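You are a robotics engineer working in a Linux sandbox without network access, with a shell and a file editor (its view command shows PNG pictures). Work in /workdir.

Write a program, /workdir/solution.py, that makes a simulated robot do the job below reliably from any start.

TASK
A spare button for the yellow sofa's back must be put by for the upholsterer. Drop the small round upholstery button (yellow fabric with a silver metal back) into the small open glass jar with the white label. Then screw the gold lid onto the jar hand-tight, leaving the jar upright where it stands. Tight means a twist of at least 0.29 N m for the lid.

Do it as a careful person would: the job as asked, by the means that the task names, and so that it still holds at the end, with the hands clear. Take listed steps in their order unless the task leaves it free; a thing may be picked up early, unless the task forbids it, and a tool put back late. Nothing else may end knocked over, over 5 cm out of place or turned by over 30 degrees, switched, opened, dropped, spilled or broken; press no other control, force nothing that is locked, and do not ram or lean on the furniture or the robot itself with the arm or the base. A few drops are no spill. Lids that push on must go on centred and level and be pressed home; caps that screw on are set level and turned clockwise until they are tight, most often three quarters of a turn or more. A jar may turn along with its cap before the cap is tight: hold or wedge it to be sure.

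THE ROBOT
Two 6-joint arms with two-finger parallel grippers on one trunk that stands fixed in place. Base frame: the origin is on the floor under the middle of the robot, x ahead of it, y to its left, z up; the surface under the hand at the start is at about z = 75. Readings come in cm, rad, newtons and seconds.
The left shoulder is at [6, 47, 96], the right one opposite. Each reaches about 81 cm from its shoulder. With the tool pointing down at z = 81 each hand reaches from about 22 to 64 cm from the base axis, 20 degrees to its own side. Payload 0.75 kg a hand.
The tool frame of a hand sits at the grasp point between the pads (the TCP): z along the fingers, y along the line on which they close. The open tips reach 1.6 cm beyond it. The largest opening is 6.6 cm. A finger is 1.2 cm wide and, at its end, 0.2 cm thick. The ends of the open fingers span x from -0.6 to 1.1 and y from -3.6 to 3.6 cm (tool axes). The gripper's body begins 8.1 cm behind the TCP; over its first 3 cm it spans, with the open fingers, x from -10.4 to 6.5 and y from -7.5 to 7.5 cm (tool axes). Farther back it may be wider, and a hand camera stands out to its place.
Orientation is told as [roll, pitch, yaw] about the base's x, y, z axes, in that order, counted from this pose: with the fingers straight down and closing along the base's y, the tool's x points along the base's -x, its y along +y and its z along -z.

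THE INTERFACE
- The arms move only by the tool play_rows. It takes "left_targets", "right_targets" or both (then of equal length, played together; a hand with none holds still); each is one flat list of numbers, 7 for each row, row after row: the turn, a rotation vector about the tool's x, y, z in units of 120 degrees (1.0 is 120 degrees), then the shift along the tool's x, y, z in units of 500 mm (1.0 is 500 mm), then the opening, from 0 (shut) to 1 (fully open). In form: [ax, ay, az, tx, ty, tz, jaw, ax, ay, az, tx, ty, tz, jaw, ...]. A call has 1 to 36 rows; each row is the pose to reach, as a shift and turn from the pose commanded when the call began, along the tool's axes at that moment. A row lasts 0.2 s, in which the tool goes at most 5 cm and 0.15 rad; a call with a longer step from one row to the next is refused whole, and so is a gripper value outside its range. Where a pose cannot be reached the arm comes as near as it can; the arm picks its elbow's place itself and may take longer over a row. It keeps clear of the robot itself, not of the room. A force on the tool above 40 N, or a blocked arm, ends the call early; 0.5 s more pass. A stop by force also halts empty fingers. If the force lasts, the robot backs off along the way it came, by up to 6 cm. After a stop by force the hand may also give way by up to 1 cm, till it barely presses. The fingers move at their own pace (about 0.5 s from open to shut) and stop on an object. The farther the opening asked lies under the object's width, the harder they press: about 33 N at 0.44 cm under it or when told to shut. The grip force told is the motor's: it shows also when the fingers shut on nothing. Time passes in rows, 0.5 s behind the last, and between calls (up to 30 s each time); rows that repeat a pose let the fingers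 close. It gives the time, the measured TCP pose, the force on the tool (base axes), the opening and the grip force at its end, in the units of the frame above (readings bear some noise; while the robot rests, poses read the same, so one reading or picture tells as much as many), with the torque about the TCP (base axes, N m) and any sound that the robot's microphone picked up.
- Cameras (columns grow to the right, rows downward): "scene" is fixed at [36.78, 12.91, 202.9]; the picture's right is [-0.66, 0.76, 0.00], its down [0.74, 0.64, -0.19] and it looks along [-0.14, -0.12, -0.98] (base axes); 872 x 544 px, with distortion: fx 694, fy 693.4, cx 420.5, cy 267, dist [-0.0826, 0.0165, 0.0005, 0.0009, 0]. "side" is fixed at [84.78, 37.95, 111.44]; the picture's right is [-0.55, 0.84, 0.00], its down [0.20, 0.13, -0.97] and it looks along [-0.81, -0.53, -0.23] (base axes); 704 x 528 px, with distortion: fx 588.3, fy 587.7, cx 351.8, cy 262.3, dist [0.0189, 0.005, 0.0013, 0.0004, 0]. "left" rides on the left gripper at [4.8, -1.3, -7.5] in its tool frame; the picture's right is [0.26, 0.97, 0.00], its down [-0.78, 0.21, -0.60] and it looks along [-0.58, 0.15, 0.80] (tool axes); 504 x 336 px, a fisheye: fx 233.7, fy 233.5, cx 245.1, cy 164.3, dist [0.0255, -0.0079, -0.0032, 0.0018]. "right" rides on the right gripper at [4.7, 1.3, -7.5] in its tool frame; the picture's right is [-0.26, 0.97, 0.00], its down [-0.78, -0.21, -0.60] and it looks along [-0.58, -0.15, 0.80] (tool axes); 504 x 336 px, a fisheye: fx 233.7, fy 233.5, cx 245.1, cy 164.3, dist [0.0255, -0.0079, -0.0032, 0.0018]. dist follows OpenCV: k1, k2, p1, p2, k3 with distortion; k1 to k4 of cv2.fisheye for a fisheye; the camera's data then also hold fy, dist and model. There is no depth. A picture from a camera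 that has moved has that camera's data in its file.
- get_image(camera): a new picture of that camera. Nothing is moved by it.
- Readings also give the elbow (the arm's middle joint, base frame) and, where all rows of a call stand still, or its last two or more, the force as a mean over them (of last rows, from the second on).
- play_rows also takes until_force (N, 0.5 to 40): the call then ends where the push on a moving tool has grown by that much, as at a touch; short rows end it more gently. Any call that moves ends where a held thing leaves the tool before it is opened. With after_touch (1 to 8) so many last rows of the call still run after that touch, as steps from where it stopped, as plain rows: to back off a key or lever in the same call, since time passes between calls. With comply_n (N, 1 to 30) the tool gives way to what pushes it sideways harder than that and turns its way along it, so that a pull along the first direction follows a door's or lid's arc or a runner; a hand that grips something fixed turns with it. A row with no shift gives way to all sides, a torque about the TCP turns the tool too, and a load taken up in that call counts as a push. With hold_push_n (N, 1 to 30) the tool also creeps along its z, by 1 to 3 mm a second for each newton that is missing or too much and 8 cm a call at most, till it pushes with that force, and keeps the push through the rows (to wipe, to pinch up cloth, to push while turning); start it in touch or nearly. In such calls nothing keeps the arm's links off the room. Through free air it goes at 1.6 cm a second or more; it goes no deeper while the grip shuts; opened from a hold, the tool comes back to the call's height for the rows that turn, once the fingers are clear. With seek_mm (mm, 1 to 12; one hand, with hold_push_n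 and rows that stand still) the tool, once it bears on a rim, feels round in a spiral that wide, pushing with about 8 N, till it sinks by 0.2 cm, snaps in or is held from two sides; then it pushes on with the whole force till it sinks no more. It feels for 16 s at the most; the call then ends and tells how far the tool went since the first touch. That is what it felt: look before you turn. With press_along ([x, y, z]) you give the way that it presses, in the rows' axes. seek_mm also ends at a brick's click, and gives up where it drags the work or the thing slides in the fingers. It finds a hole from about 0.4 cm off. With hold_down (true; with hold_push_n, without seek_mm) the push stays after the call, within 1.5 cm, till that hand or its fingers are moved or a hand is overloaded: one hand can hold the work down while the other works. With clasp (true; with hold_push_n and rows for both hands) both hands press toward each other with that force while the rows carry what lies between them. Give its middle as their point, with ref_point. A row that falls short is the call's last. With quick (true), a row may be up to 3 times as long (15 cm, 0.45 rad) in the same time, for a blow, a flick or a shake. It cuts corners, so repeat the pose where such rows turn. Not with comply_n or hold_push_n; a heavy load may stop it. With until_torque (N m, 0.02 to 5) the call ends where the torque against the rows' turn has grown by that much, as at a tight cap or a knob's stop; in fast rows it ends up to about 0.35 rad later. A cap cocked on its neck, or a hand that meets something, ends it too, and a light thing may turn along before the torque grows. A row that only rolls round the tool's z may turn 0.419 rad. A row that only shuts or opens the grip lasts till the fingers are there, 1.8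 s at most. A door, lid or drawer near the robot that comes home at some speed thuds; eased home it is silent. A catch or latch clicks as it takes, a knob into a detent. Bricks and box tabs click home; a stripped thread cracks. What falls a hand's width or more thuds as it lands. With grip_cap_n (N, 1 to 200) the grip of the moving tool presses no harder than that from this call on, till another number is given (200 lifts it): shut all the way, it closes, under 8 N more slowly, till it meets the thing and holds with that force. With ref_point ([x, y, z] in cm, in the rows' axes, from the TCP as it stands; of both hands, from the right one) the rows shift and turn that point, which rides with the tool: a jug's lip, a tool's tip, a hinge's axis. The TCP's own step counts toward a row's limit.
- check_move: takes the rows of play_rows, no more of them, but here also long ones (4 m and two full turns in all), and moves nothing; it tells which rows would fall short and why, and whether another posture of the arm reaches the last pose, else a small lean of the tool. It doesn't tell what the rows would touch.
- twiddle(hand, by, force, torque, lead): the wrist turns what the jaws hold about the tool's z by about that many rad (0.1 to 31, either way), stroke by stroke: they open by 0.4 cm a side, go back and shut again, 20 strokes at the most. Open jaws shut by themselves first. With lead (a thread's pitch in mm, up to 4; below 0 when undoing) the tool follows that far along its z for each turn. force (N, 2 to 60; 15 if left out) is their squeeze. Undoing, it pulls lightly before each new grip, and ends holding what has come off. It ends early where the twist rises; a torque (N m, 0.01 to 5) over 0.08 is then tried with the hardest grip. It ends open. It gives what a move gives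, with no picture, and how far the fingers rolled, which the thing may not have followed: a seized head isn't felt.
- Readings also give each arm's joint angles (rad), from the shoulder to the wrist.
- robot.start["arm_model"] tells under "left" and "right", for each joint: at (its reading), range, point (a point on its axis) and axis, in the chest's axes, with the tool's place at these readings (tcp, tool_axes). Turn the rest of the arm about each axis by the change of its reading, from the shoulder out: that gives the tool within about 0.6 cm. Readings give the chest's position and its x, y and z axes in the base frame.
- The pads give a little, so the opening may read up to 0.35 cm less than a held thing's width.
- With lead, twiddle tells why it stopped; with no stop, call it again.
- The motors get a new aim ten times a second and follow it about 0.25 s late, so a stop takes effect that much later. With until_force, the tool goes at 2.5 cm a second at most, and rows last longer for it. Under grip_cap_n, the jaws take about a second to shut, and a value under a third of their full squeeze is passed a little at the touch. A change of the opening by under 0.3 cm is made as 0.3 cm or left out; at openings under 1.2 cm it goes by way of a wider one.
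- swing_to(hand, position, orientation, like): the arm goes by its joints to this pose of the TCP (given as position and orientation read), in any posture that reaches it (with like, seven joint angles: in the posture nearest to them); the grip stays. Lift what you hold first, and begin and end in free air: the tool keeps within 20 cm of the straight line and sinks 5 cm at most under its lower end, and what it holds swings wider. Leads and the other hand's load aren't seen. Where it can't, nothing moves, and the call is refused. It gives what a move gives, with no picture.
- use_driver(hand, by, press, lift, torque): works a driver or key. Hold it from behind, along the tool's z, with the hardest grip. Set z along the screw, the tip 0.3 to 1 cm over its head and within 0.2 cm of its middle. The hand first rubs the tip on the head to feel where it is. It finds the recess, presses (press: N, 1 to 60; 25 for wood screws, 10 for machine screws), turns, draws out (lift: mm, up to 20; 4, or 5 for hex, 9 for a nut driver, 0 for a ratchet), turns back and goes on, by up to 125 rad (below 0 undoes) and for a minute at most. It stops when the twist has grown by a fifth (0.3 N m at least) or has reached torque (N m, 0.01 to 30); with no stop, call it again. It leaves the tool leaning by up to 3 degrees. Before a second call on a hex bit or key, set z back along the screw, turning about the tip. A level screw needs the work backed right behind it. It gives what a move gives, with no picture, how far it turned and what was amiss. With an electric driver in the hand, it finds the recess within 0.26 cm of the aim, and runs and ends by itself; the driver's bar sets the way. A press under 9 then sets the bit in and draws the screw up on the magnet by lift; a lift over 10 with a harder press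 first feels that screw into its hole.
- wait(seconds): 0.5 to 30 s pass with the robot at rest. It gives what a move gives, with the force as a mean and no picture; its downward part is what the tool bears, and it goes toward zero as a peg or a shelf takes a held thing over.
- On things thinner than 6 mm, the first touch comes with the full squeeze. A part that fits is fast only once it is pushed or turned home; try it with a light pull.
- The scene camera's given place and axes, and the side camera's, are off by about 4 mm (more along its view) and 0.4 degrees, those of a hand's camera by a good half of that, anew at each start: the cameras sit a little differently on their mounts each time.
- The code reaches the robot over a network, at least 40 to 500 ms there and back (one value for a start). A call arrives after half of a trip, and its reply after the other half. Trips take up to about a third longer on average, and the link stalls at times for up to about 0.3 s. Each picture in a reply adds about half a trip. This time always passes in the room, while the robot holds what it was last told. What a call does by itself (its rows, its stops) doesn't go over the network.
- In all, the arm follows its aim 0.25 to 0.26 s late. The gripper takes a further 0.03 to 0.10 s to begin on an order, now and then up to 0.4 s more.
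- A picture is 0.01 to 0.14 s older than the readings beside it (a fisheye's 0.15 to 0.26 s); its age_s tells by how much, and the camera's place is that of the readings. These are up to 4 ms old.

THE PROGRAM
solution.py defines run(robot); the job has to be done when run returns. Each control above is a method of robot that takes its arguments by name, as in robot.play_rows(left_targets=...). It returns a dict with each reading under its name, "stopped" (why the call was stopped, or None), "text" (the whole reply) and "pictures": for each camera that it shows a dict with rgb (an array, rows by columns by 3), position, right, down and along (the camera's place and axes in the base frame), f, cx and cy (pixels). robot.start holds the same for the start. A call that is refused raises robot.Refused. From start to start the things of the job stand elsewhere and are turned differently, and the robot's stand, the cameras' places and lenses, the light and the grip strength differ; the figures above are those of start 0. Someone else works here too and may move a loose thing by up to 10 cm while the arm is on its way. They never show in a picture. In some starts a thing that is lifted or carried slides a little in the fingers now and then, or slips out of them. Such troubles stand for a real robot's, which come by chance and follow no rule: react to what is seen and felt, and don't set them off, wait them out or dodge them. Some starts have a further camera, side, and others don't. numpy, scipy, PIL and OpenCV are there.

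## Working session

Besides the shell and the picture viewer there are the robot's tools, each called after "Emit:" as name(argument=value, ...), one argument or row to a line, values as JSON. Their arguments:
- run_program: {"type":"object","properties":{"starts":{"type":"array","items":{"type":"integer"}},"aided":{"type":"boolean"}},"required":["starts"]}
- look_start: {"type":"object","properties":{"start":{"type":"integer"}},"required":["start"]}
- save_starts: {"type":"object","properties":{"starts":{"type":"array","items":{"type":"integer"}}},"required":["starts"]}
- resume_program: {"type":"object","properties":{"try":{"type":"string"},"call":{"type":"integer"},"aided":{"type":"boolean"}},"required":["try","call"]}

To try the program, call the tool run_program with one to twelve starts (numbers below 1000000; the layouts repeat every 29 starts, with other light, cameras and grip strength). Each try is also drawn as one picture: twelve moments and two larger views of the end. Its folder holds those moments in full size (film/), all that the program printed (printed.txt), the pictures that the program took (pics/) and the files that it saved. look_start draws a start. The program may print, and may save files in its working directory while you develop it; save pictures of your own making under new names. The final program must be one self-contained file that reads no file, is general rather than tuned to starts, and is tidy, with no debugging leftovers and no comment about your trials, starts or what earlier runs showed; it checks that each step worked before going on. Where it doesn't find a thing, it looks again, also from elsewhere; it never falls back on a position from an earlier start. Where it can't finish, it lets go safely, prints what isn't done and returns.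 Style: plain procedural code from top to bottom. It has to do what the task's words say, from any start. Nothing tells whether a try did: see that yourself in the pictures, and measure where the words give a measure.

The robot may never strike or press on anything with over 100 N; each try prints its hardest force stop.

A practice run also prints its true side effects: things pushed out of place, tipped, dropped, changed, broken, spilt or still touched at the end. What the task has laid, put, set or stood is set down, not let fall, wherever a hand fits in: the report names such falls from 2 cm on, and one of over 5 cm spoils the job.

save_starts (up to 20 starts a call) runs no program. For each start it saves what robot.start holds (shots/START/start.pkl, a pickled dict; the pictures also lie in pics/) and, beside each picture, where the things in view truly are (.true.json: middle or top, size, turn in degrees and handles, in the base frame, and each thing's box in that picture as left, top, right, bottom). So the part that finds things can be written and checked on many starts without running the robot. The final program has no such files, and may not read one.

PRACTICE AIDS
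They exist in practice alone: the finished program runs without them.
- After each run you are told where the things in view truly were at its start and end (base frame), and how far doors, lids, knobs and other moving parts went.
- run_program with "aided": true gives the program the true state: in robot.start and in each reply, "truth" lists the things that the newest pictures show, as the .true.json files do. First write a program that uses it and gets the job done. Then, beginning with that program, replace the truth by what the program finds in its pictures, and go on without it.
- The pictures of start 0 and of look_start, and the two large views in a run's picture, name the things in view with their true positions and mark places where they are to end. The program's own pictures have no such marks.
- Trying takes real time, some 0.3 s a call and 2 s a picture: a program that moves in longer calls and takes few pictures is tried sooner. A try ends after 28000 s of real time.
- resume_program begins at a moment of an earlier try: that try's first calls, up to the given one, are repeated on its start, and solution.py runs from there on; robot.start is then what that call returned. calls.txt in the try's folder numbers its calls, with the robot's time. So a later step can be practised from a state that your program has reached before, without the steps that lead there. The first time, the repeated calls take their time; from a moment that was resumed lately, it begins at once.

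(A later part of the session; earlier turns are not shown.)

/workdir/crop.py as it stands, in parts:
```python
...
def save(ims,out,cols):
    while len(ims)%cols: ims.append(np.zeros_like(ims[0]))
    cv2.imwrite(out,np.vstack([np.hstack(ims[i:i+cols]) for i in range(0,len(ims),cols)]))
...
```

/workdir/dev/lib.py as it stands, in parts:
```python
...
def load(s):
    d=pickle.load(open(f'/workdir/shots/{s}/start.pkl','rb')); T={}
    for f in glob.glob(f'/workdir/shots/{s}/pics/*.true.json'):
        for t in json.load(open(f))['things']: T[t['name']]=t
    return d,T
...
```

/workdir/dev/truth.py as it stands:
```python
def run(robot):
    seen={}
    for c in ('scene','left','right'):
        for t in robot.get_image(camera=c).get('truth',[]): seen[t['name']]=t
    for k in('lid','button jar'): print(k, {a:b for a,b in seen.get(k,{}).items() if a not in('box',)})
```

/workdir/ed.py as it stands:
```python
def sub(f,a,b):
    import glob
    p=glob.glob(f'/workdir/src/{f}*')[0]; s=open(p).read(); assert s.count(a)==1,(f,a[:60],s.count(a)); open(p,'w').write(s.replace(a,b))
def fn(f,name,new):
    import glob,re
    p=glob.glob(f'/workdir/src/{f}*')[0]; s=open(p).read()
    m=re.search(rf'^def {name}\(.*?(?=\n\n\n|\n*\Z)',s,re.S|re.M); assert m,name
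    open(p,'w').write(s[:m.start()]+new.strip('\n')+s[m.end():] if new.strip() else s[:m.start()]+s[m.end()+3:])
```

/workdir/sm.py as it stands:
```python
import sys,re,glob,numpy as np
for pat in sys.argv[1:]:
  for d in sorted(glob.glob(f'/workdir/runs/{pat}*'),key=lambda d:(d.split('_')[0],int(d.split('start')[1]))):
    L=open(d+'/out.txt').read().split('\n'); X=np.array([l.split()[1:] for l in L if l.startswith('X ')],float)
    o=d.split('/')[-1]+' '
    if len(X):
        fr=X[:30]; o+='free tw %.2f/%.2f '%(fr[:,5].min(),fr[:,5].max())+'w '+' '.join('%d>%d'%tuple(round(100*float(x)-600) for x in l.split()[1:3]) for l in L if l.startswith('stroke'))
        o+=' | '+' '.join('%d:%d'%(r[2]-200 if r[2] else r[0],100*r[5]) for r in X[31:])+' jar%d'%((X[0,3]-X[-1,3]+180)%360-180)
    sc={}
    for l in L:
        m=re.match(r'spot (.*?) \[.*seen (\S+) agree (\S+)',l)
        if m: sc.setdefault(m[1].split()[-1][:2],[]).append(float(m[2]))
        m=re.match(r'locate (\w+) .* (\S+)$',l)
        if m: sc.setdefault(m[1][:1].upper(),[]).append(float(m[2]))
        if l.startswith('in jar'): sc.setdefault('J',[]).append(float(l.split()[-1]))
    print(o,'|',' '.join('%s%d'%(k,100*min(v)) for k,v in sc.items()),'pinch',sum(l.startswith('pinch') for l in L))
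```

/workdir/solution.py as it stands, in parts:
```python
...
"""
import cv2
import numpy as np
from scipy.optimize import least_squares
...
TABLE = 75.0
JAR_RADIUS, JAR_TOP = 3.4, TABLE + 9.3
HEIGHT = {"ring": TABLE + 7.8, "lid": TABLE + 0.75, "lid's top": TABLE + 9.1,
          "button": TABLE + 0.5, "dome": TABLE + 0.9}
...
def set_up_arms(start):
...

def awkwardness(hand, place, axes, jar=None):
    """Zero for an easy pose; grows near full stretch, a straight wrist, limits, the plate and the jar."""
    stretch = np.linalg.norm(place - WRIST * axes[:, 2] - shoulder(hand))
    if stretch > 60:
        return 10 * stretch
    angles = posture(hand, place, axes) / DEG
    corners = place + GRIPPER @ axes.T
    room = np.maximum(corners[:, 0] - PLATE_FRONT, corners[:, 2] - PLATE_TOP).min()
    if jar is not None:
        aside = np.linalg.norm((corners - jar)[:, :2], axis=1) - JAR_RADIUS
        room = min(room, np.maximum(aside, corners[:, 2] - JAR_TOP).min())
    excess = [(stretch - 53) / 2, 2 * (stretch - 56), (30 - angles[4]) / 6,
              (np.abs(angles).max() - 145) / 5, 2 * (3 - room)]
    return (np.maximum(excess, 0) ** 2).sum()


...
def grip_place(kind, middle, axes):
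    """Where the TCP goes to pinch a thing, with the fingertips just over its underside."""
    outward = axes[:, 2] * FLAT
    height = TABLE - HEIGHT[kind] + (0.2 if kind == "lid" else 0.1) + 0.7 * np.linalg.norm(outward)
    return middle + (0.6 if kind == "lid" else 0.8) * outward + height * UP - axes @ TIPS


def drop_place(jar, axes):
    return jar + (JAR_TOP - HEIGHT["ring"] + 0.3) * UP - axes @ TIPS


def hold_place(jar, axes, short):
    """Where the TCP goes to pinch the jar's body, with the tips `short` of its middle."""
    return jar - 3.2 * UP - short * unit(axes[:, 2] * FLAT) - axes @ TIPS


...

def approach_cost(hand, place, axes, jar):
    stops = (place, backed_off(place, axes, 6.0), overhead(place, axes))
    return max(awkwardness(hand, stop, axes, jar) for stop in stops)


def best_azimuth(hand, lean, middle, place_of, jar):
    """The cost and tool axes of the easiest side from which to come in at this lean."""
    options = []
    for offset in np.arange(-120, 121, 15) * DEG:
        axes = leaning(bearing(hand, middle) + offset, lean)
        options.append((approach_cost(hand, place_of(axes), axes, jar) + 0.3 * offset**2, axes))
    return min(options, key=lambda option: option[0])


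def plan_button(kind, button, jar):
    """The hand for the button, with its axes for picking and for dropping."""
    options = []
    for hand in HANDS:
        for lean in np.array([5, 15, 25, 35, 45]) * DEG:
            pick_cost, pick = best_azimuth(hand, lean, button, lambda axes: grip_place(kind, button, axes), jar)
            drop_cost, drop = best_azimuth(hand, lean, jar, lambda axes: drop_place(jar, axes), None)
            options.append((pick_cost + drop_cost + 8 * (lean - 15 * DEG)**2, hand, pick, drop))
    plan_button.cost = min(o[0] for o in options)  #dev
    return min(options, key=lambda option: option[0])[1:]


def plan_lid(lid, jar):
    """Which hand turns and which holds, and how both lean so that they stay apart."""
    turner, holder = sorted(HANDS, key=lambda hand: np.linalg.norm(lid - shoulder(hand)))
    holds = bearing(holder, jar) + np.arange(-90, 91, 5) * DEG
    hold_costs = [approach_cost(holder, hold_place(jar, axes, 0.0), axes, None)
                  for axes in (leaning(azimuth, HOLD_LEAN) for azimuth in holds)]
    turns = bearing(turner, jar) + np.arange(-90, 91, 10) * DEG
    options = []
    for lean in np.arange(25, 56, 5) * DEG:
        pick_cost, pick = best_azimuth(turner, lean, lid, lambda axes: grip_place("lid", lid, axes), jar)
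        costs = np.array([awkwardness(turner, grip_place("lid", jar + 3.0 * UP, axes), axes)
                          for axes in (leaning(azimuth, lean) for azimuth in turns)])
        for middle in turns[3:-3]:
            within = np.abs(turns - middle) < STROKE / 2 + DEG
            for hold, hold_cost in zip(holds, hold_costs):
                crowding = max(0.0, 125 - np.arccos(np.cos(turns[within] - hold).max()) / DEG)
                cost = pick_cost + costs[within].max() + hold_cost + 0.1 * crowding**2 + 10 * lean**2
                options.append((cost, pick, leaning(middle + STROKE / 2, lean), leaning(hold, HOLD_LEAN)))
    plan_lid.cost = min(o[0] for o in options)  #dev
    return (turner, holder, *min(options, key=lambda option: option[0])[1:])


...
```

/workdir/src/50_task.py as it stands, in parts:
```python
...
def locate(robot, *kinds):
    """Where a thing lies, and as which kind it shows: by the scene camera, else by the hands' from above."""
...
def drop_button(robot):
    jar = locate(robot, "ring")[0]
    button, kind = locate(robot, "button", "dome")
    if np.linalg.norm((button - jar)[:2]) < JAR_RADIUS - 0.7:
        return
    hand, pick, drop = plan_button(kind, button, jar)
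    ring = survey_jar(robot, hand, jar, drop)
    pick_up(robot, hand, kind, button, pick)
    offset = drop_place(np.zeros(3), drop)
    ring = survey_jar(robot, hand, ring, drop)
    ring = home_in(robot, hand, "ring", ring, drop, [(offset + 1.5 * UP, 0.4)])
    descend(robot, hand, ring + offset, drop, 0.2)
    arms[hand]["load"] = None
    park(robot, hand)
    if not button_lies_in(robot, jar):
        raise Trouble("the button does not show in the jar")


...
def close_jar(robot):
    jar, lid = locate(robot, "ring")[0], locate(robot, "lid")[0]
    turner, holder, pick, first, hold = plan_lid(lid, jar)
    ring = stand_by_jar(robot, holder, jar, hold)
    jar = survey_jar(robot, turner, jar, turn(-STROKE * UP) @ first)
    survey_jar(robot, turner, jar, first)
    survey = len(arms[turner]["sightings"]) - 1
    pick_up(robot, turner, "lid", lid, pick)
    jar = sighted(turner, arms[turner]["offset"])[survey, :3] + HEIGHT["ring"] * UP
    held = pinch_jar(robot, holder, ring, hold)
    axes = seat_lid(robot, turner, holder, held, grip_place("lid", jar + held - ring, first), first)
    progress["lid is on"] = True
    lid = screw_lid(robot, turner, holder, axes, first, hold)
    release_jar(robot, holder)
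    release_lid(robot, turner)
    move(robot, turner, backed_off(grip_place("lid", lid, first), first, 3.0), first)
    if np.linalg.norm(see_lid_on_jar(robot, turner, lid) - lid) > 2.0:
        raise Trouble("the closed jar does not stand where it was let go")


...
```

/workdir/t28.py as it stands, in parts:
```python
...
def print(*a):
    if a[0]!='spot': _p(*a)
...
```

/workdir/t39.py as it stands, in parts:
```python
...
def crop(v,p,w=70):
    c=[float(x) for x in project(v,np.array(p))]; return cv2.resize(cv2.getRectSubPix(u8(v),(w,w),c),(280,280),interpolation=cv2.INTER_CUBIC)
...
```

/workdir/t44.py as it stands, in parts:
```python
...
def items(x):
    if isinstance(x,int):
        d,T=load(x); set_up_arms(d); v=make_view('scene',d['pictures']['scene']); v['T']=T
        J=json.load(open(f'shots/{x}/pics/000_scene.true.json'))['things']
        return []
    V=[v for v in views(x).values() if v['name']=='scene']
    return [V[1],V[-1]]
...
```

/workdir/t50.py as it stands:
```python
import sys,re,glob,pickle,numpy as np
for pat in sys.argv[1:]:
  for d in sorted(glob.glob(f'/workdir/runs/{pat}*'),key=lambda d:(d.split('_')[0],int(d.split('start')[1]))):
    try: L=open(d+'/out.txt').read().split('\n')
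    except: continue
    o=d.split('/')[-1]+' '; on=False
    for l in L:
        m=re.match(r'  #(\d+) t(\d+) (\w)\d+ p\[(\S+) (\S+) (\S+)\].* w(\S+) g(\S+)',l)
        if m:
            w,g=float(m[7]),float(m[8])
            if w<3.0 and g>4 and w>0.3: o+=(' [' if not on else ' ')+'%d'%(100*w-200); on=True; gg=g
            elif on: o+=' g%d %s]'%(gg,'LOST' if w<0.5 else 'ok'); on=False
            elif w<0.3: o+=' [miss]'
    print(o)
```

```bash
cd /workdir && cp -r src src_v5 && python3 - <<'E'
from ed import *
sub('10','''JAR_RADIUS, JAR_TOP = 3.4, TABLE + 9.3
''','''JAR_TOP = TABLE + 9.3
BULK = {"jar": (3.4, JAR_TOP), "lid": (2.9, TABLE + 1.5)}  # radius and top
''')
sub('20','''def awkwardness(hand, place, axes, jar=None):
    """Zero for an easy pose; grows near full stretch, a straight wrist, limits, the plate and the jar."""''','''def awkwardness(hand, place, axes, **obstacles):
    """Zero for an easy pose; grows near full stretch, a straight wrist, limits, the plate and obstacles."""''')
sub('20','''    if jar is not None:
        aside = np.linalg.norm((corners - jar)[:, :2], axis=1) - JAR_RADIUS
        room = min(room, np.maximum(aside, corners[:, 2] - JAR_TOP).min())''','''    for name, middle in obstacles.items():
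        radius, top = BULK[name]
        aside = np.linalg.norm((corners - middle)[:, :2], axis=1) - radius
        room = min(room, np.maximum(aside, corners[:, 2] - top).min())''')
sub('40','def approach_cost(hand, place, axes, jar):','def approach_cost(hand, place, axes, **obstacles):')
sub('40','awkwardness(hand, stop, axes, jar)','awkwardness(hand, stop, axes, **obstacles)')
sub('40','def best_azimuth(hand, lean, middle, place_of, jar):','def best_azimuth(hand, lean, middle, place_of, **obstacles):')
sub('40','place_of(axes), axes, jar)','place_of(axes), axes, **obstacles)')
sub('40','def plan_button(kind, button, jar):','def plan_button(kind, button, jar, lid):')
sub('40','best_azimuth(hand, lean, button, lambda axes: grip_place(kind, button, axes), jar)','best_azimuth(hand, lean, button, partial(grip_place, kind), jar=jar, lid=lid)')
sub('40','best_azimuth(hand, lean, jar, lambda axes: drop_place(jar, axes), None)','best_azimuth(hand, lean, jar, drop_place)')
sub('40','best_azimuth(turner, lean, lid, lambda axes: grip_place("lid", lid, axes), jar)','best_azimuth(turner, lean, lid, partial(grip_place, "lid"), jar=jar)')
sub('40','place_of(axes), axes','place_of(middle, axes), axes')
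sub('40','hold_place(jar, axes, 0.0), axes, None)','hold_place(jar, axes, 0.0), axes)')
sub('10','import cv2\n','from functools import partial\n\nimport cv2\n')
sub('50','''    jar = locate(robot, "ring")[0]
    button, kind''','''    jar, lid = locate(robot, "ring")[0], locate(robot, "lid")[0]
    button, kind''')
sub('50','plan_button(kind, button, jar)','plan_button(kind, button, jar, lid)')
E
grep -n JAR_RADIUS src/*; sed -i 's/< JAR_RADIUS - 0.7:/< BULK["jar"][0] - 0.7:/' src/50_task.py; ./mk.sh
cat > t52.py <<'E'
import pickle,numpy as np,glob,json
from multiprocessing import Pool
import solution as S
def f(s):
    st=pickle.load(open(f'shots/{s}/start.pkl','rb')); S.set_up_arms(st); T={}
    for f in glob.glob(f'/workdir/shots/{s}/pics/*.true.json'):
        for t in json.load(open(f))['things']: T[t['name']]=np.array(t['centre'])
    try: b,j,l=T['upholstery button'],T['button jar'],T['lid']
    except KeyError: return str(s)
    b[2]=75.5;j[2]=82.8; o=f'{s} d{np.linalg.norm((b-l)[:2]):.0f} j{np.linalg.norm((b-j)[:2]):.0f}'
    for ll in(l+100,l):
        h,pick,drop=S.plan_button('button',b,j,ll); o+=' %s%d/%d c%.1f'%(h[0],round(np.degrees(np.arccos(-pick[2,2]))),np.degrees(np.arctan2(pick[1,2],pick[0,2])),S.plan_button.cost)
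    return o
with Pool(2) as p: print('\n'.join(p.map(f,range(29))))
E
python3 t52.py
```

```text
src/50_task.py:145:    if np.linalg.norm((button - jar)[:2]) < JAR_RADIUS - 0.7:
1008 solution.py
0 d32 j14 l15/-93 c0.2 l15/-93 c0.2
1 d30 j22 l15/-37 c0.0 l15/-37 c0.0
2 d16 j12 l45/-92 c2.9 l45/-92 c2.9
3 d22 j15 l25/-26 c0.3 l25/-26 c0.3
4 d26 j16 l25/-14 c0.4 l25/-14 c0.4
5 d22 j21 l25/-44 c0.5 l25/-44 c0.5
6 d25 j14 l15/-35 c0.0 l15/-35 c0.0
7 d20 j12 l25/-105 c0.6 l25/-105 c0.6
8 d30 j24 l35/-93 c1.2 l35/-93 c1.2
9 d15 j17 r15/76 c0.0 r15/76 c0.0
10 d28 j19 l15/-74 c0.1 l15/-74 c0.1
11 d23 j26 r35/128 c1.4 r35/128 c1.4
12 d27 j10 l15/-88 c0.1 l15/-88 c0.1
13 d34 j28 l35/-78 c2.8 l35/-78 c2.8
14 d30 j15 l15/-90 c0.2 l15/-90 c0.2
15 d18 j9 l25/-22 c0.4 l25/-22 c0.4
16 d34 j18 l5/-33 c0.2 l5/-33 c0.2
17 d12 j14 r25/107 c0.5 r25/107 c0.5
18 d26 j13 l25/-60 c0.9 l25/-60 c0.9
19 d10 j10 r15/7 c0.2 r15/7 c0.2
20 d29 j21 l35/-97 c1.3 l35/-97 c1.3
21 d25 j15 l25/-90 c0.4 l25/-90 c0.4
22 d21 j10 l35/-75 c1.2 l35/-75 c1.2
23 d34 j14 l15/-37 c0.0 l15/-37 c0.0
24 d27 j12 l15/-88 c0.1 l15/-88 c0.1
25 d31 j21 l25/-104 c0.6 l25/-104 c0.6
26 d23 j10 l15/-78 c0.1 l15/-78 c0.1
27 d20 j20 l25/-174 c1.6 l25/-174 c1.6
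28 d18 j8 l45/-112 c5.4 l45/-112 c5.4
```

Emit:
run_program(
  starts=[50,51,52,53,54,55,56,57,58,59,60,61],
)

```text
start 50: the program ran to its end; ended at 337 s after 234 calls; force stops 0; side effects: none; picture: runs/037_start50/film.png
truly, at the start (base frame, cm): upholstery button middle [39.1, 12.8, 75.8], turned -18.0 degrees; button jar middle [38.6, -2.5, 79.6], turned 29.0 degrees; lid middle [35.0, -12.0, 75.7], turned -90.0 degrees; spare sofa leg middle [60.0, -6.0, 87.9], turned -86.0 degrees; spare corner block middle [60.0, -6.0, 76.9], turned -86.0 degrees; fabric swatch middle [59.6, 12.9, 75.1], its own corners [[53.4, 19.8, 75.2], [52.8, 6.8, 75.1], [65.7, 6.1, 75.1], [66.3, 19.1, 75.1]], 100% lying open; fabric swatch middle [59.6, 28.9, 75.1], its own corners [[52.9, 35.3, 75.1], [53.3, 22.4, 75.1], [66.2, 22.6, 75.1], [65.8, 35.5, 75.1]], 100% lying open; sewing drawer middle [47.0, 24.7, 63.7], slid to 0.0 (shut 0.0, open 32.0); armrest cover middle [63.0, -33.4, 76.5], its own corners [[50.6, -17.7, 76.5], [50.7, -47.1, 76.5], [73.4, -48.1, 76.9], [73.4, -18.9, 76.6]], 100% lying open; pressing board middle [62.8, -33.0, 75.7], turned -90.0 degrees
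truly, at the end (base frame, cm): upholstery button middle [37.7, -3.3, 76.2], turned 5.0 degrees; button jar middle [38.0, -3.6, 79.6], turned 17.0 degrees; fabric swatch middle [59.6, 44.9, 75.1], its own corners [[53.6, 52.0, 75.1], [52.6, 39.1, 75.1], [65.5, 37.9, 75.1], [66.5, 50.8, 75.2]], 100% lying open; lid middle [38.0, -3.6, 83.9], turned -38.0 degrees; fabric swatch middle [59.6, 28.9, 75.1], its own corners [[52.9, 35.3, 75.1], [53.3, 22.4, 75.1], [66.2, 22.6, 75.1], [65.8, 35.5, 75.1]], 100% lying open; armrest cover middle [63.0, -33.4, 76.5], its own corners [[50.6, -17.7, 76.5], [50.7, -47.1, 76.5], [73.4, -48.1, 76.9], [73.4, -18.9, 76.6]], 100% lying open; pressing board middle [62.8, -33.0, 75.7], turned -90.0 degrees
truly, parts that move: sewing drawer slides from 0 (shut) to 320 (open) mm: 0 at the start, 0 to 0 on the way, 0 at the end; dial turns from 0 (shut) to 355 (open) degrees: 0 at the start, 0 to 0 on the way, 0 at the end
!seat [-0.06  0.01  1.5 ] 
!tight 0 [0.26 0.37 0.28 0.06 0.53 0.96]

start 51: the program ran to its end; ended at 323 s after 214 calls; force stops 0; side effects: none; picture: runs/037_start51/film.png
truly, at the start (base frame, cm): upholstery button middle [46.3, 5.3, 75.8], turned 36.0 degrees; button jar middle [46.0, -4.3, 79.6], turned -163.0 degrees; lid middle [35.0, -12.0, 75.7], turned -90.0 degrees; spare sofa leg middle [60.0, -6.0, 87.9], turned -86.0 degrees; spare corner block middle [60.0, -6.0, 76.9], turned -86.0 degrees
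truly, at the end (base frame, cm): upholstery button middle [45.6, -5.0, 76.2], turned 74.0 degrees; button jar middle [46.1, -5.3, 79.6], turned -164.0 degrees; fabric swatch middle [59.6, 44.9, 75.1], its own corners [[53.6, 52.0, 75.1], [52.6, 39.0, 75.1], [65.5, 37.9, 75.1], [66.5, 50.8, 75.2]], 100% lying open; armrest cover middle [63.0, -33.4, 76.5], its own corners [[50.6, -17.7, 76.5], [50.7, -47.1, 76.5], [73.4, -48.1, 76.9], [73.4, -18.9, 76.6]], 100% lying open; fabric swatch middle [59.6, 28.9, 75.1], its own corners [[52.9, 35.3, 75.1], [53.3, 22.4, 75.1], [66.2, 22.6, 75.1], [65.8, 35.5, 75.1]], 100% lying open; lid middle [46.1, -5.3, 83.9], turned 78.0 degrees; pressing board middle [62.8, -33.0, 75.7], turned -90.0 degrees
truly, parts that move: dial turns from 0 (shut) to 355 (open) degrees: 0 at the start, 0 to 0 on the way, 0 at the end
!seat [-0.09 -0.04  1.49] 
!tight 0 [-0.02  0.16  0.27  0.37  0.42  0.41]

start 52: the program ran to its end; ended at 284 s after 212 calls; force stops 0; side effects: none; picture: runs/037_start52/film.png
truly, at the start (base frame, cm): upholstery button middle [47.6, 14.8, 75.8], turned 134.0 degrees; button jar middle [41.0, 2.5, 79.6], turned -24.0 degrees; lid middle [35.0, -17.0, 75.7], turned -90.0 degrees; spare sofa leg middle [60.0, -11.0, 87.9], turned -86.0 degrees; fabric swatch middle [59.6, 7.9, 75.1], its own corners [[53.4, 14.8, 75.2], [52.8, 1.8, 75.1], [65.7, 1.1, 75.1], [66.3, 14.1, 75.1]], 100% lying open; fabric swatch middle [59.6, 23.9, 75.1], its own corners [[52.9, 30.3, 75.1], [53.3, 17.4, 75.1], [66.2, 17.6, 75.1], [65.8, 30.5, 75.1]], 100% lying open; spare corner block middle [60.0, -11.0, 76.9], turned -86.0 degrees
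truly, at the end (base frame, cm): upholstery button middle [41.0, 2.3, 76.2], turned 131.0 degrees; button jar middle [40.7, 2.2, 79.6], turned -30.0 degrees; fabric swatch middle [59.6, 39.9, 75.1], its own corners [[53.6, 47.0, 75.1], [52.6, 34.1, 75.1], [65.5, 32.9, 75.1], [66.5, 45.8, 75.2]], 100% lying open; fabric swatch middle [59.6, 55.9, 75.1], its own corners [[52.8, 62.2, 75.1], [53.4, 49.3, 75.1], [66.3, 49.7, 75.1], [65.7, 62.6, 75.1]], 100% lying open; armrest cover middle [63.0, -38.4, 76.5], its own corners [[50.6, -22.7, 76.5], [50.7, -52.1, 76.5], [73.4, -53.1, 76.9], [73.4, -23.9, 76.6]], 100% lying open; pressing board middle [62.8, -38.0, 75.7], turned -90.0 degrees; fabric swatch middle [59.6, 23.9, 75.1], its own corners [[52.9, 30.3, 75.1], [53.3, 17.4, 75.1], [66.2, 17.6, 75.1], [65.8, 30.5, 75.1]], 100% lying open
truly, parts that move: sticky lint roll turns from 0 (shut) to 360 (open) degrees: -0 at the start, -0 to -0 on the way, -0 at the end; dial turns from 0 (shut) to 355 (open) degrees: 0 at the start, 0 to 0 on the way, 0 at the end
!seat [-0.09 -0.02  1.49] 
!tight 0 [0.07 0.05 0.25 0.41 0.44 0.42]

start 53: the program ran to its end; ended at 318 s after 208 calls; force stops 0; side effects: none; picture: runs/037_start53/film.png
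truly, at the start (base frame, cm): upholstery button middle [29.6, 9.1, 75.8], turned 44.0 degrees; button jar middle [28.8, -3.3, 79.6], turned -125.0 degrees; lid middle [35.0, -17.0, 75.7], turned -90.0 degrees; spare sofa leg middle [60.0, -11.0, 87.9], turned -86.0 degrees; spare corner block middle [60.0, -11.0, 76.9], turned -86.0 degrees; fabric swatch middle [59.6, 7.9, 75.1], its own corners [[53.4, 14.8, 75.2], [52.8, 1.8, 75.1], [65.7, 1.1, 75.1], [66.3, 14.1, 75.1]], 100% lying open
truly, at the end (base frame, cm): upholstery button middle [28.2, -3.8, 76.2], turned 54.0 degrees; button jar middle [28.1, -3.8, 79.6], turned -137.0 degrees; fabric swatch middle [59.6, 39.9, 75.1], its own corners [[53.6, 47.0, 75.1], [52.6, 34.1, 75.1], [65.5, 32.9, 75.1], [66.5, 45.8, 75.2]], 100% lying open; lid middle [28.1, -3.8, 83.9], turned -43.0 degrees; armrest cover middle [63.0, -38.4, 76.5], its own corners [[50.6, -22.7, 76.5], [50.7, -52.1, 76.5], [73.4, -53.1, 76.9], [73.4, -23.9, 76.6]], 100% lying open; pressing board middle [62.8, -38.0, 75.7], turned -90.0 degrees; fabric swatch middle [59.6, 55.9, 75.1], its own corners [[52.8, 62.2, 75.1], [53.4, 49.3, 75.1], [66.3, 49.7, 75.1], [65.7, 62.6, 75.1]], 100% lying open
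truly, parts that move: sewing drawer slides from 0 (shut) to 320 (open) mm: 0 at the start, 0 to 0 on the way, 0 at the end; linen drawer slides from 0 (shut) to 320 (open) mm: 0 at the start, 0 to 0 on the way, 0 at the end
!seat [-0.05  0.01  1.57] 
!tight 0 [-0.01  0.15  0.24  0.41  0.49  0.51]

start 54: the program ran to its end; ended at 346 s after 230 calls; force stops 0; side effects: none; picture: runs/037_start54/film.png
truly, at the start (base frame, cm): upholstery button middle [34.4, 18.8, 75.8], turned 49.0 degrees; button jar middle [39.3, -1.3, 79.6], turned 64.0 degrees; lid middle [35.0, -12.0, 75.7], turned -90.0 degrees; spare sofa leg middle [60.0, -6.0, 87.9], turned -86.0 degrees; spare corner block middle [60.0, -6.0, 76.9], turned -86.0 degrees
truly, at the end (base frame, cm): upholstery button middle [38.6, -1.6, 76.2], turned 86.0 degrees; button jar middle [38.8, -1.9, 79.6], turned 50.0 degrees; fabric swatch middle [59.6, 44.9, 75.1], its own corners [[53.6, 52.0, 75.1], [52.6, 39.1, 75.1], [65.5, 37.9, 75.1], [66.5, 50.8, 75.2]], 100% lying open; fabric swatch middle [59.6, 28.9, 75.1], its own corners [[52.9, 35.3, 75.1], [53.3, 22.4, 75.1], [66.2, 22.6, 75.1], [65.8, 35.5, 75.1]], 100% lying open; armrest cover middle [63.0, -33.4, 76.5], its own corners [[50.6, -17.7, 76.5], [50.7, -47.1, 76.5], [73.4, -48.1, 76.9], [73.4, -18.9, 76.6]], 100% lying open; pressing board middle [62.8, -33.0, 75.7], turned -90.0 degrees; linen drawer middle [47.0, -51.8, 63.7], slid to 0.0 (shut 0.0, open 32.0); lid middle [38.8, -1.9, 83.9], turned -32.0 degrees
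truly, parts that move: linen drawer slides from 0 (shut) to 320 (open) mm: 0 at the start, 0 to 0 on the way, 0 at the end; sewing drawer slides from 0 (shut) to 320 (open) mm: 0 at the start, 0 to 0 on the way, 0 at the end; dial turns from 0 (shut) to 355 (open) degrees: 0 at the start, 0 to 0 on the way, 0 at the end
!seat [-0.04  0.    1.47] 
!tight 0 [0.06 0.22 0.37 0.35 0.13 0.49]

start 55: the program ran to its end; ended at 426 s after 257 calls; force stops 0; side effects: none; picture: runs/037_start55/film.png
truly, at the start (base frame, cm): upholstery button middle [37.7, 11.3, 75.8], turned -17.0 degrees; button jar middle [34.8, 2.0, 79.6], turned 47.0 degrees; lid middle [35.0, -12.0, 75.7], turned -90.0 degrees; spare sofa leg middle [60.0, -6.0, 87.9], turned -86.0 degrees; spare corner block middle [60.0, -6.0, 76.9], turned -86.0 degrees; fabric swatch middle [59.6, 12.9, 75.1], its own corners [[53.4, 19.8, 75.2], [52.8, 6.8, 75.1], [65.7, 6.1, 75.1], [66.3, 19.1, 75.1]], 100% lying open
truly, at the end (base frame, cm): upholstery button middle [34.2, 0.9, 76.2], turned -12.0 degrees; button jar middle [34.1, 0.8, 79.6], turned 30.0 degrees; fabric swatch middle [59.6, 44.9, 75.1], its own corners [[53.6, 52.0, 75.1], [52.6, 39.1, 75.1], [65.5, 37.9, 75.1], [66.5, 50.8, 75.2]], 100% lying open; armrest cover middle [63.0, -33.4, 76.5], its own corners [[50.6, -17.7, 76.5], [50.7, -47.1, 76.5], [73.4, -48.1, 76.9], [73.4, -18.9, 76.6]], 100% lying open; fabric swatch middle [59.6, 28.9, 75.1], its own corners [[52.9, 35.3, 75.1], [53.3, 22.4, 75.1], [66.2, 22.6, 75.1], [65.8, 35.5, 75.1]], 100% lying open; pressing board middle [62.8, -33.0, 75.7], turned -90.0 degrees; linen drawer middle [47.0, -51.8, 63.7], slid to 0.0 (shut 0.0, open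 32.0)
truly, parts that move: linen drawer slides from 0 (shut) to 320 (open) mm: 0 at the start, 0 to 0 on the way, 0 at the end; sewing drawer slides from 0 (shut) to 320 (open) mm: 0 at the start, 0 to 0 on the way, 0 at the end
!seat [-0.08 -0.07  1.5 ] 
!tight 0 [0.25 0.36 0.33 0.38 0.15 0.7 ]

start 56: the program ran to its end; ended at 362 s after 245 calls; force stops 0; side effects: none; picture: runs/037_start56/film.png
truly, at the start (base frame, cm): upholstery button middle [22.8, 1.4, 75.8], turned -135.0 degrees; button jar middle [42.8, 0.0, 79.6], turned 179.0 degrees; spare sofa leg middle [55.0, -11.0, 87.9], turned -86.0 degrees; armrest cover middle [58.0, -38.4, 76.5], its own corners [[45.6, -22.7, 76.5], [45.7, -52.1, 76.5], [68.4, -53.1, 76.9], [68.4, -23.9, 76.6]], 100% lying open; lid middle [30.0, -17.0, 75.7], turned -90.0 degrees; pressing board middle [57.8, -38.0, 75.7], turned -90.0 degrees; spare corner block middle [55.0, -11.0, 76.9], turned -86.0 degrees; fabric swatch middle [54.6, 7.9, 75.1], its own corners [[48.4, 14.7, 75.2], [47.8, 1.8, 75.1], [60.7, 1.1, 75.1], [61.3, 14.1, 75.1]], 100% lying open
truly, at the end (base frame, cm): upholstery button middle [43.2, -1.1, 76.2], turned -33.0 degrees; button jar middle [43.2, -1.6, 79.6], turned 158.0 degrees; fabric swatch middle [54.6, 39.9, 75.1], its own corners [[48.6, 47.0, 75.1], [47.6, 34.0, 75.1], [60.5, 32.9, 75.1], [61.5, 45.8, 75.2]], 100% lying open; armrest cover middle [58.0, -38.4, 76.5], its own corners [[45.6, -22.7, 76.5], [45.7, -52.1, 76.5], [68.4, -53.1, 76.9], [68.4, -23.9, 76.6]], 100% lying open; fabric swatch middle [54.6, 55.9, 75.1], its own corners [[47.8, 62.2, 75.1], [48.4, 49.3, 75.1], [61.3, 49.7, 75.1], [60.7, 62.6, 75.1]], 100% lying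 open; pressing board middle [57.8, -38.0, 75.7], turned -90.0 degrees; fabric swatch middle [54.6, 23.9, 75.1], its own corners [[47.9, 30.3, 75.1], [48.3, 17.4, 75.1], [61.2, 17.6, 75.1], [60.8, 30.5, 75.1]], 100% lying open; spare sofa leg middle [55.0, -11.0, 87.9], turned -86.0 degrees; sticky lint roll middle [66.3, 45.0, 77.6], turned to -0.0 degrees (shut 0.0, open 360.0)
truly, parts that move: sticky lint roll turns from 0 (shut) to 360 (open) degrees: -0 at the start, -0 to -0 on the way, -0 at the end; dial turns from 0 (shut) to 355 (open) degrees: 0 at the start, 0 to 0 on the way, 0 at the end
!seat [-0.03 -0.01  1.49] 
!slid 5 0 [ 0.24 -0.45 -0.05]
!tight 0 [0.3  0.44 0.51 0.11 0.27 0.55]

start 57: the program ran to its end; ended at 378 s after 224 calls; force stops 0; side effects: none; picture: runs/037_start57/film.png
truly, at the start (base frame, cm): upholstery button middle [42.5, -0.9, 75.8], turned -76.0 degrees; button jar middle [35.0, -3.2, 79.6], turned -23.0 degrees; lid middle [35.0, -17.0, 75.7], turned -90.0 degrees; spare sofa leg middle [60.0, -11.0, 87.9], turned -86.0 degrees; fabric swatch middle [59.6, 7.9, 75.1], its own corners [[53.4, 14.7, 75.2], [52.8, 1.8, 75.1], [65.7, 1.1, 75.1], [66.3, 14.0, 75.1]], 100% lying open
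truly, at the end (base frame, cm): upholstery button middle [34.7, -3.2, 76.2], turned -64.0 degrees; button jar middle [34.9, -3.7, 79.6], turned -21.0 degrees; fabric swatch middle [59.6, 39.9, 75.1], its own corners [[53.6, 47.0, 75.1], [52.6, 34.0, 75.1], [65.5, 32.9, 75.1], [66.5, 45.8, 75.2]], 100% lying open; armrest cover middle [63.0, -38.4, 76.5], its own corners [[50.6, -22.7, 76.5], [50.7, -52.1, 76.5], [73.4, -53.1, 76.9], [73.4, -23.9, 76.6]], 100% lying open; pressing board middle [62.8, -38.0, 75.7], turned -90.0 degrees; lid middle [34.9, -3.7, 83.9], turned -26.0 degrees; fabric swatch middle [59.6, 23.9, 75.1], its own corners [[52.9, 30.3, 75.1], [53.3, 17.4, 75.1], [66.2, 17.6, 75.1], [65.8, 30.5, 75.1]], 100% lying open
truly, parts that move: dial turns from 0 (shut) to 355 (open) degrees: 0 at the start, 0 to 0 on the way, 0 at the end
!Trouble: the button does not show where it should
!seat [-0.09 -0.02  1.54] 
!tight 0 [0.05 0.03 0.22 0.36 0.51 0.61]

start 58: the program ran to its end; ended at 336 s after 207 calls; force stops 0; side effects: none; picture: runs/037_start58/film.png
truly, at the start (base frame, cm): upholstery button middle [34.4, 15.3, 75.8], turned -17.0 degrees; button jar middle [36.0, 1.7, 79.6], turned -120.0 degrees; lid middle [35.0, -17.0, 75.7], turned -90.0 degrees; spare sofa leg middle [60.0, -11.0, 87.9], turned -86.0 degrees; spare corner block middle [60.0, -11.0, 76.9], turned -86.0 degrees; fabric swatch middle [59.6, 23.9, 75.1], its own corners [[52.9, 30.3, 75.1], [53.3, 17.4, 75.1], [66.2, 17.6, 75.1], [65.8, 30.5, 75.1]], 100% lying open; fabric swatch middle [59.6, 7.9, 75.1], its own corners [[53.4, 14.8, 75.2], [52.8, 1.8, 75.1], [65.7, 1.1, 75.1], [66.3, 14.1, 75.1]], 100% lying open
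truly, at the end (base frame, cm): upholstery button middle [34.8, 0.2, 76.2], turned 31.0 degrees; button jar middle [34.9, 0.0, 79.6], turned -109.0 degrees; fabric swatch middle [59.6, 39.9, 75.1], its own corners [[53.6, 47.0, 75.1], [52.6, 34.1, 75.1], [65.5, 32.9, 75.1], [66.5, 45.8, 75.2]], 100% lying open; armrest cover middle [63.0, -38.4, 76.5], its own corners [[50.6, -22.7, 76.5], [50.7, -52.1, 76.5], [73.4, -53.1, 76.9], [73.4, -23.9, 76.6]], 100% lying open; pressing board middle [62.8, -38.0, 75.7], turned -90.0 degrees; fabric swatch middle [59.6, 55.9, 75.1], its own corners [[52.8, 62.2, 75.1], [53.4, 49.3, 75.1], [66.3, 49.7, 75.1], [65.7, 62.6, 75.1]], 100% lying open
truly, parts that move: sewing drawer slides from 0 (shut) to 320 (open) mm: 0 at the start, 0 to 0 on the way, 0 at the end; linen drawer slides from 0 (shut) to 320 (open) mm: 0 at the start, 0 to 0 on the way, 0 at the end; dial turns from 0 (shut) to 355 (open) degrees: 0 at the start, 0 to 0 on the way, 0 at the end
!seat [-0.03  0.02  1.49] 
!tight 0 [-0.02  0.23  0.35  0.31  0.52  0.62]

start 59: the program ran to its end; ended at 352 s after 227 calls; force stops 0; side effects: none; picture: runs/037_start59/film.png
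truly, at the start (base frame, cm): upholstery button middle [47.8, 15.1, 75.8], turned -159.0 degrees; button jar middle [28.3, 3.9, 79.6], turned 43.0 degrees; lid middle [35.0, -12.0, 75.7], turned -90.0 degrees; spare sofa leg middle [60.0, -6.0, 87.9], turned -86.0 degrees; spare corner block middle [60.0, -6.0, 76.9], turned -86.0 degrees; fabric swatch middle [59.6, 12.9, 75.1], its own corners [[53.4, 19.8, 75.2], [52.8, 6.8, 75.1], [65.7, 6.1, 75.1], [66.3, 19.1, 75.1]], 100% lying open; fabric swatch middle [59.6, 28.9, 75.1], its own corners [[52.9, 35.3, 75.1], [53.3, 22.4, 75.1], [66.2, 22.6, 75.1], [65.8, 35.5, 75.1]], 100% lying open; sewing drawer middle [47.0, 24.7, 63.7], slid to 0.0 (shut 0.0, open 32.0)
truly, at the end (base frame, cm): upholstery button middle [27.6, 3.8, 76.2], turned -171.0 degrees; button jar middle [27.7, 3.7, 79.6], turned 33.0 degrees; fabric swatch middle [59.6, 44.9, 75.1], its own corners [[53.6, 52.0, 75.1], [52.6, 39.1, 75.1], [65.5, 37.9, 75.1], [66.5, 50.8, 75.2]], 100% lying open; lid middle [27.7, 3.7, 83.9], turned 57.0 degrees; fabric swatch middle [59.6, 28.9, 75.1], its own corners [[52.9, 35.3, 75.1], [53.3, 22.4, 75.1], [66.2, 22.6, 75.1], [65.8, 35.5, 75.1]], 100% lying open; armrest cover middle [63.0, -33.4, 76.5], its own corners [[50.6, -17.7, 76.5], [50.7, -47.1, 76.5], [73.4, -48.1, 76.9], [73.4, -18.9, 76.6]], 100% lying open; pressing board middle [62.8, -33.0, 75.7], turned -90.0 degrees
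truly, parts that move: sewing drawer slides from 0 (shut) to 320 (open) mm: 0 at the start, 0 to 0 on the way, 0 at the end; dial turns from 0 (shut) to 355 (open) degrees: 0 at the start, 0 to 0 on the way, 0 at the end; sticky lint roll turns from 0 (shut) to 360 (open) degrees: -0 at the start, -0 to -0 on the way, -0 at the end
!Trouble: the button does not show where it should
!seat [-0.06  0.03  1.53] 
!tight 0 [0.02 0.03 0.13 0.34 0.41 0.37]

start 60: the program ran to its end; ended at 312 s after 214 calls; force stops 0; side effects: none; picture: runs/037_start60/film.png
truly, at the start (base frame, cm): upholstery button middle [47.3, 1.8, 75.8], turned -8.0 degrees; button jar middle [35.5, 1.1, 79.6], turned -103.0 degrees; lid middle [40.0, -12.0, 75.7], turned -90.0 degrees; spare sofa leg middle [65.0, -6.0, 87.9], turned -86.0 degrees; fabric swatch middle [64.6, 12.9, 75.1], its own corners [[58.4, 19.8, 75.2], [57.8, 6.8, 75.1], [70.7, 6.1, 75.1], [71.3, 19.1, 75.1]], 100% lying open; spare corner block middle [65.0, -6.0, 76.9], turned -86.0 degrees; fabric swatch middle [64.6, 28.9, 75.1], its own corners [[57.9, 35.3, 75.1], [58.3, 22.4, 75.1], [71.2, 22.6, 75.1], [70.8, 35.5, 75.1]], 100% lying open; sewing drawer middle [52.0, 24.7, 63.7], slid to 0.0 (shut 0.0, open 32.0)
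truly, at the end (base frame, cm): upholstery button middle [35.0, 0.3, 76.2], turned 52.0 degrees; button jar middle [35.1, -0.1, 79.6], turned -112.0 degrees; fabric swatch middle [64.6, 44.9, 75.1], its own corners [[58.6, 52.0, 75.1], [57.6, 39.1, 75.1], [70.5, 37.9, 75.1], [71.5, 50.8, 75.2]], 100% lying open
truly, parts that move: sewing drawer slides from 0 (shut) to 320 (open) mm: 0 at the start, 0 to 0 on the way, 0 at the end; dial turns from 0 (shut) to 355 (open) degrees: 0 at the start, 0 to 0 on the way, 0 at the end; linen drawer slides from 0 (shut) to 320 (open) mm: 0 at the start, 0 to 0 on the way, 0 at the end
!seat [-0.05 -0.04  1.47] 
!tight 0 [0.17 0.16 0.32 0.42 0.43 0.55]

start 61: the program ran to its end; ended at 340 s after 238 calls; force stops 0; side effects: none; picture: runs/037_start61/film.png
truly, at the start (base frame, cm): upholstery button middle [51.0, 7.5, 75.8], turned -62.0 degrees; button jar middle [36.6, 9.8, 79.6], turned 1.0 degrees; lid middle [40.0, -12.0, 75.7], turned -90.0 degrees; spare sofa leg middle [65.0, -6.0, 87.9], turned -86.0 degrees
truly, at the end (base frame, cm): upholstery button middle [35.1, 9.5, 76.2], turned -124.0 degrees; button jar middle [35.5, 9.4, 79.6], turned -22.0 degrees; lid middle [35.5, 9.4, 83.9], turned 80.0 degrees; fabric swatch middle [64.6, 44.9, 75.1], its own corners [[58.6, 52.0, 75.1], [57.6, 39.0, 75.1], [70.5, 37.9, 75.1], [71.5, 50.8, 75.2]], 100% lying open
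truly, parts that move: sewing drawer slides from 0 (shut) to 320 (open) mm: 0 at the start, 0 to 0 on the way, 0 at the end; dial turns from 0 (shut) to 355 (open) degrees: 0 at the start, 0 to 0 on the way, 0 at the end
!seat [0.03 0.18 2.32] 
!seat [-0.04 -0.07  1.47] 
!tight 0 [0.07 0.24 0.26 0.27 0.38 0.6 ]
```

```bash
cd /workdir && python3 sm.py 037; python3 t50.py 037; for s in 54 59 61 56; do grep -B3 '!seat' runs/037_start$s/out.txt | grep '#' | cut -c1-10; done; cp dev/truth.py solution.py
```

```text
037_start50 free tw -0.18/0.09 w 51>51 49>49 49>49 49>49 49>20 51>51 | 0:3 0:11 0:26 0:37 0:28 0:6 0:53 0:96 jar0 | R91 L100 B94 ri62 bu94 J88 ab99 be97 to96 pinch 1
037_start51 free tw -0.13/0.08 w 44>42 54>52 52>52 50>50 50>37 | 0:-2 0:16 0:27 0:37 0:42 0:41 jar0 | R99 L100 B100 ri62 bu89 J100 ab90 be100 to98 pinch 1
037_start52 free tw -0.20/0.16 w 44>44 44>44 52>52 52>52 48>37 | 0:7 0:5 0:25 0:41 0:44 0:42 jar0 | R82 L100 B100 ri64 bu100 J100 ab81 be90 to98 pinch 1
037_start53 free tw -0.14/0.18 w 54>50 50>50 50>54 50>50 50>38 | 0:-1 0:15 0:24 0:41 0:49 0:51 jar0 | R88 L100 B100 ri62 bu100 J97 ab89 be96 to91 pinch 1
037_start54 free tw -0.20/0.12 w 47>44 44>44 44>40 55>51 51>20 51>51 | 0:0 0:6 0:22 0:37 0:35 0:13 0:49 jar0 | R94 L100 B100 ri64 bu100 J96 ab97 be99 to96 pinch 1
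037_start55 free tw -0.20/0.05 w 53>53 53>51 49>46 44>42 53>37 53>19 53>53 | 0:-1 0:7 0:23 0:25 0:36 0:33 0:38 0:15 0:70 jar0 | R91 L100 B99 ri61 bu100 J83 ab80 be90 to84 pinch 1
037_start56 free tw -0.25/0.19 w 53>53 51>51 51>49 49>49 47>-50 51>15 51>38 | 0:1 0:21 0:22 0:30 0:44 0:51 0:11 0:27 0:55 jar0 | R71 L100 B99 ri56 bu100 J79 ab91 be100 to93 pinch 1
037_start57 free tw -0.28/0.08 w 51>51 51>51 51>51 51>51 51>51 | 0:3 0:22 0:36 0:51 0:61 jar0 | R89 L100 B100 ri61 bu0 J100 ab98 be99 to86 pinch 1
037_start58 free tw -0.22/0.09 w 53>50 46>46 43>43 43>40 50>43 | 0:-2 0:23 0:35 0:31 0:52 0:62 jar0 | R93 L100 B100 ri63 bu100 J89 ab87 be100 to82 pinch 1
037_start59 free tw -0.21/0.10 w 50>50 50>50 50>50 47>47 47>35 | 0:2 0:3 0:13 0:34 0:41 0:37 jar0 | R56 L100 B83 ri64 bu0 J86 ab88 be100 to87 pinch 1
037_start60 free tw -0.23/0.19 w 54>51 51>51 48>48 48>45 54>36 | 0:-6 0:17 0:16 0:32 0:42 0:43 0:55 jar0 | R89 L100 B99 ri63 bu83 J92 ab98 be98 to84 pinch 1
037_start61 free tw -0.23/0.06 w 50>50 48>48 46>46 44>44 50>26 50>50 | 0:2 0:7 0:24 0:26 0:27 0:38 0:60 jar0 | R96 L100 B100 ri62 bu93 J96 ab88 be66 to88 pinch 1
037_start50  [38 20 20 20 20 20 20 20 g15 ok]
037_start51  [25 20 20 20 20 20 20 20 20 g14 ok]
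037_start52  [27 20 20 20 20 20 20 20 20 g14 ok]
037_start53  [27 20 20 20 20 20 20 20 20 g16 ok]
037_start54  [25 22 22 22 22 22 22 22 22 g14 ok]
037_start55  [25 21 21 21 21 21 21 21 21 g13 ok]
037_start56  [27 23 23 23 23 23 23 23 23 g14 ok]
037_start57  [23 20 20 20 20 20 20 20 g15 ok]
037_start58  [24 18 18 18 18 18 18 18 18 g14 ok]
037_start59  [40 20 20 20 20 20 20 20 20 20 g13 ok]
037_start60  [27 22 22 22 22 22 22 22 g14 ok]
037_start61  [25 18 18 18 18 18 18 18 18 g15 ok]
  #100 t15
  #115 t18
  #96 t144
  #106 t15
  #94 t146
```

```bash
cd /workdir && grep -v lag runs/037_start56/out.txt | grep -B12 -A22 '!slid' | cut -c1-190; python3 - <<'E'
from PIL import Image
import glob
a=[Image.open(sorted(glob.glob(f'/workdir/runs/{r}/pics/*scene.png'))[k]).crop((300,220,700,500)).resize((800,560),Image.BICUBIC) for r,k in(('037_start59',1),('028_start46',3))]
im=Image.new('RGB',(1600,560)); [im.paste(x,(800*i,0)) for i,x in enumerate(a)]; im.save('/workdir/v/a.png')
E
grep -E 'locate|in jar' runs/037_start59/out.txt runs/028_start46/out.txt
```

```text
  #186 t270 r2 p[42.88 -1.52 85.17] F[-5.1 -5.4 12.2] T[0.62 -0.25 -0.16] w5.65 g34 
  #187 t272 r3 p[42.87 -1.51 85.15] F[9.5 9.5 18.7] T[-0.29 0.46 0.32] w5.65 g33 
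X 0 0 0 0 0.32 0.21 6.47
  #188 t273 r3 p[42.84 -1.52 85.14] F[0.8 -0.4 15.3] T[0.33 0.18 0.34] w5.65 g33 
X 0 1 0 0 0.34 0.22 6.47
  #189 t275 r3 p[42.85 -1.55 85.15] F[5.3 4.2 16.6] T[-0.07 0.5 0.37] w5.65 g33 
X 0 2 0 0 0.37 0.3 6.43
  #190 t276 r3 p[42.83 -1.58 85.15] F[9.2 7.5 18.4] T[-0.03 0.51 0.51] w5.65 g33 
X 0 3 0 0 0.51 0.44 6.38
  #191 t277 r3 p[42.77 -1.67 85.15] F[-1.6 -4.5 13.7] T[0.44 0.08 0.61] w5.65 g33 
X 0 4 0 0 0.61 0.51 6.34
  #192 t279 r3 p[43.02 -1.96 85.19] F[0.5 -0.2 1.0] T[0.16 -0.14 0.06] w5.65 g33  stopped in row 3 (left hand): the held thing left the tool; the commanded pose is now the measured one
!slid 5 0 [ 0.24 -0.45 -0.05]
stroke 6.47 5.5 0
  #193 t280 r1 p[43.0 -1.95 85.19] F[1.6 0.9 -1.7] T[-0.02 -0.36 0.09] w5.65 g33 
  #194 t281 r2 p[43.01 -1.98 85.19] F[5.7 7.0 14.5] T[-0.54 -0.21 -0.05] w5.65 g33 
  #195 t282 l1 p[43.15 1.14 80.4] F[-3.7 2.8 0.9] T[0.18 -0.12 0.07] w6.59 g0 
  #196 t286 l13 p[42.87 0.07 80.81] F[-14.5 12.1 6.6] T[-0.03 0.05 -0.26] w6.59 g0 
  #197 t287 l1 p[42.88 0.04 80.81] F[-10.7 10.2 7.2] T[0.21 -0.17 0.21] w6.51 g19 
  #198 t288 l1 p[42.88 0.05 80.81] F[-6.1 -0.2 1.1] T[0.02 -0.22 0.55] w6.51 g20 
  #199 t289 r1 p[42.97 -1.96 85.19] F[0.8 1.0 -2.8] T[-0.13 -0.4 0.07] w5.65 g33 
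  #200 t290 r1 p[42.87 -1.9 85.19] F[0.2 0.3 -2.9] T[0.2 -0.2 0.1] w6.59 g0 
  #201 t292 r5 p[42.6 -1.72 87.81] F[0.2 0.5 -8.4] T[0.3 -0.29 0.04] w6.59 g0 
  #202 t295 r10 p[42.83 -2.55 88.18] F[-13.8 -12.4 0.1] T[0.19 -0.39 -0.15] w6.59 g0 
  #203 pic right
spot lid's top [43.02 -1.27 83.8 ] d [-0.    0.34 -0.2 ] tilt [-0.97  0.87] seen 0.98 agree 0.70
votes [-0.42 -0.37]
  #204 t297 r4 p[42.91 -1.86 87.48] F[-13.2 -12.9 0.6] T[0.26 -0.23 -0.16] w6.59 g0 
  #205 t298 r3 p[42.92 -1.74 87.04] F[-1.4 -1.0 5.0] T[-0.3 0.19 0.12] w6.59 g0 
  #206 t300 r4 p[42.96 -1.82 86.11] F[2.9 2.3 4.6] T[-0.31 0.27 0.18] w6.59 g0 
  #207 t301 r3 p[42.85 -1.75 85.63] F[2.7 2.1 4.8] T[-0.31 0.29 0.15] w6.59 g0 
  #208 t302 r3 p[42.83 -1.8 85.24] F[-6.1 -5.3 4.3] T[-0.17 0.12 0.04] w6.59 g0 
  #209 t304 r1 p[43.0 -1.89 85.26] F[-0.3 -0.5 6.9] T[-0.43 0.38 0.17] w5.61 g33 
  #210 t305 r2 p[43.02 -1.88 85.26] F[3.0 4.9 15.3] T[0.28 0.52 -0.06] w5.61 g33 
  #211 t307 r3 p[43.07 -1.94 85.14] F[7.9 7.0 17.0] T[-0.2 0.14 0.22] w5.61 g33 
runs/037_start59/out.txt:locate ring scene [27.75  3.5  82.8 ] 0.5686036
runs/037_start59/out.txt:locate lid scene [ 34.75 -12.25  75.75] 1.0
runs/037_start59/out.txt:locate button scene [47.   14.75 75.5 ] 0.87285155
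runs/037_start59/out.txt:locate ring scene [27.75  3.5  82.8 ] 0.56777596
runs/037_start59/out.txt:locate lid scene [ 34.75 -12.5   75.75] 1.0
runs/037_start59/out.txt:locate button scene [44.5 20.5 75.5] 0.83636844
runs/037_start59/out.txt:in jar 0.6358396 0.8689501
runs/037_start59/out.txt:locate ring scene [27.75  3.5  82.8 ] 0.5815161
runs/037_start59/out.txt:locate lid scene [ 34.75 -12.25  75.75] 1.0
runs/028_start46/out.txt:locate ring scene [43.25 -0.5  82.8 ] 0.6959952
runs/028_start46/out.txt:locate button scene [29.5  -1.25 75.5 ] 0.9346875
runs/028_start46/out.txt:in jar 0.2254454 0.63296324
runs/028_start46/out.txt:locate ring scene [43.25 -0.5  82.8 ] 0.63550556
runs/028_start46/out.txt:locate lid scene [ 35.25 -12.25  75.75] 0.9985604
```

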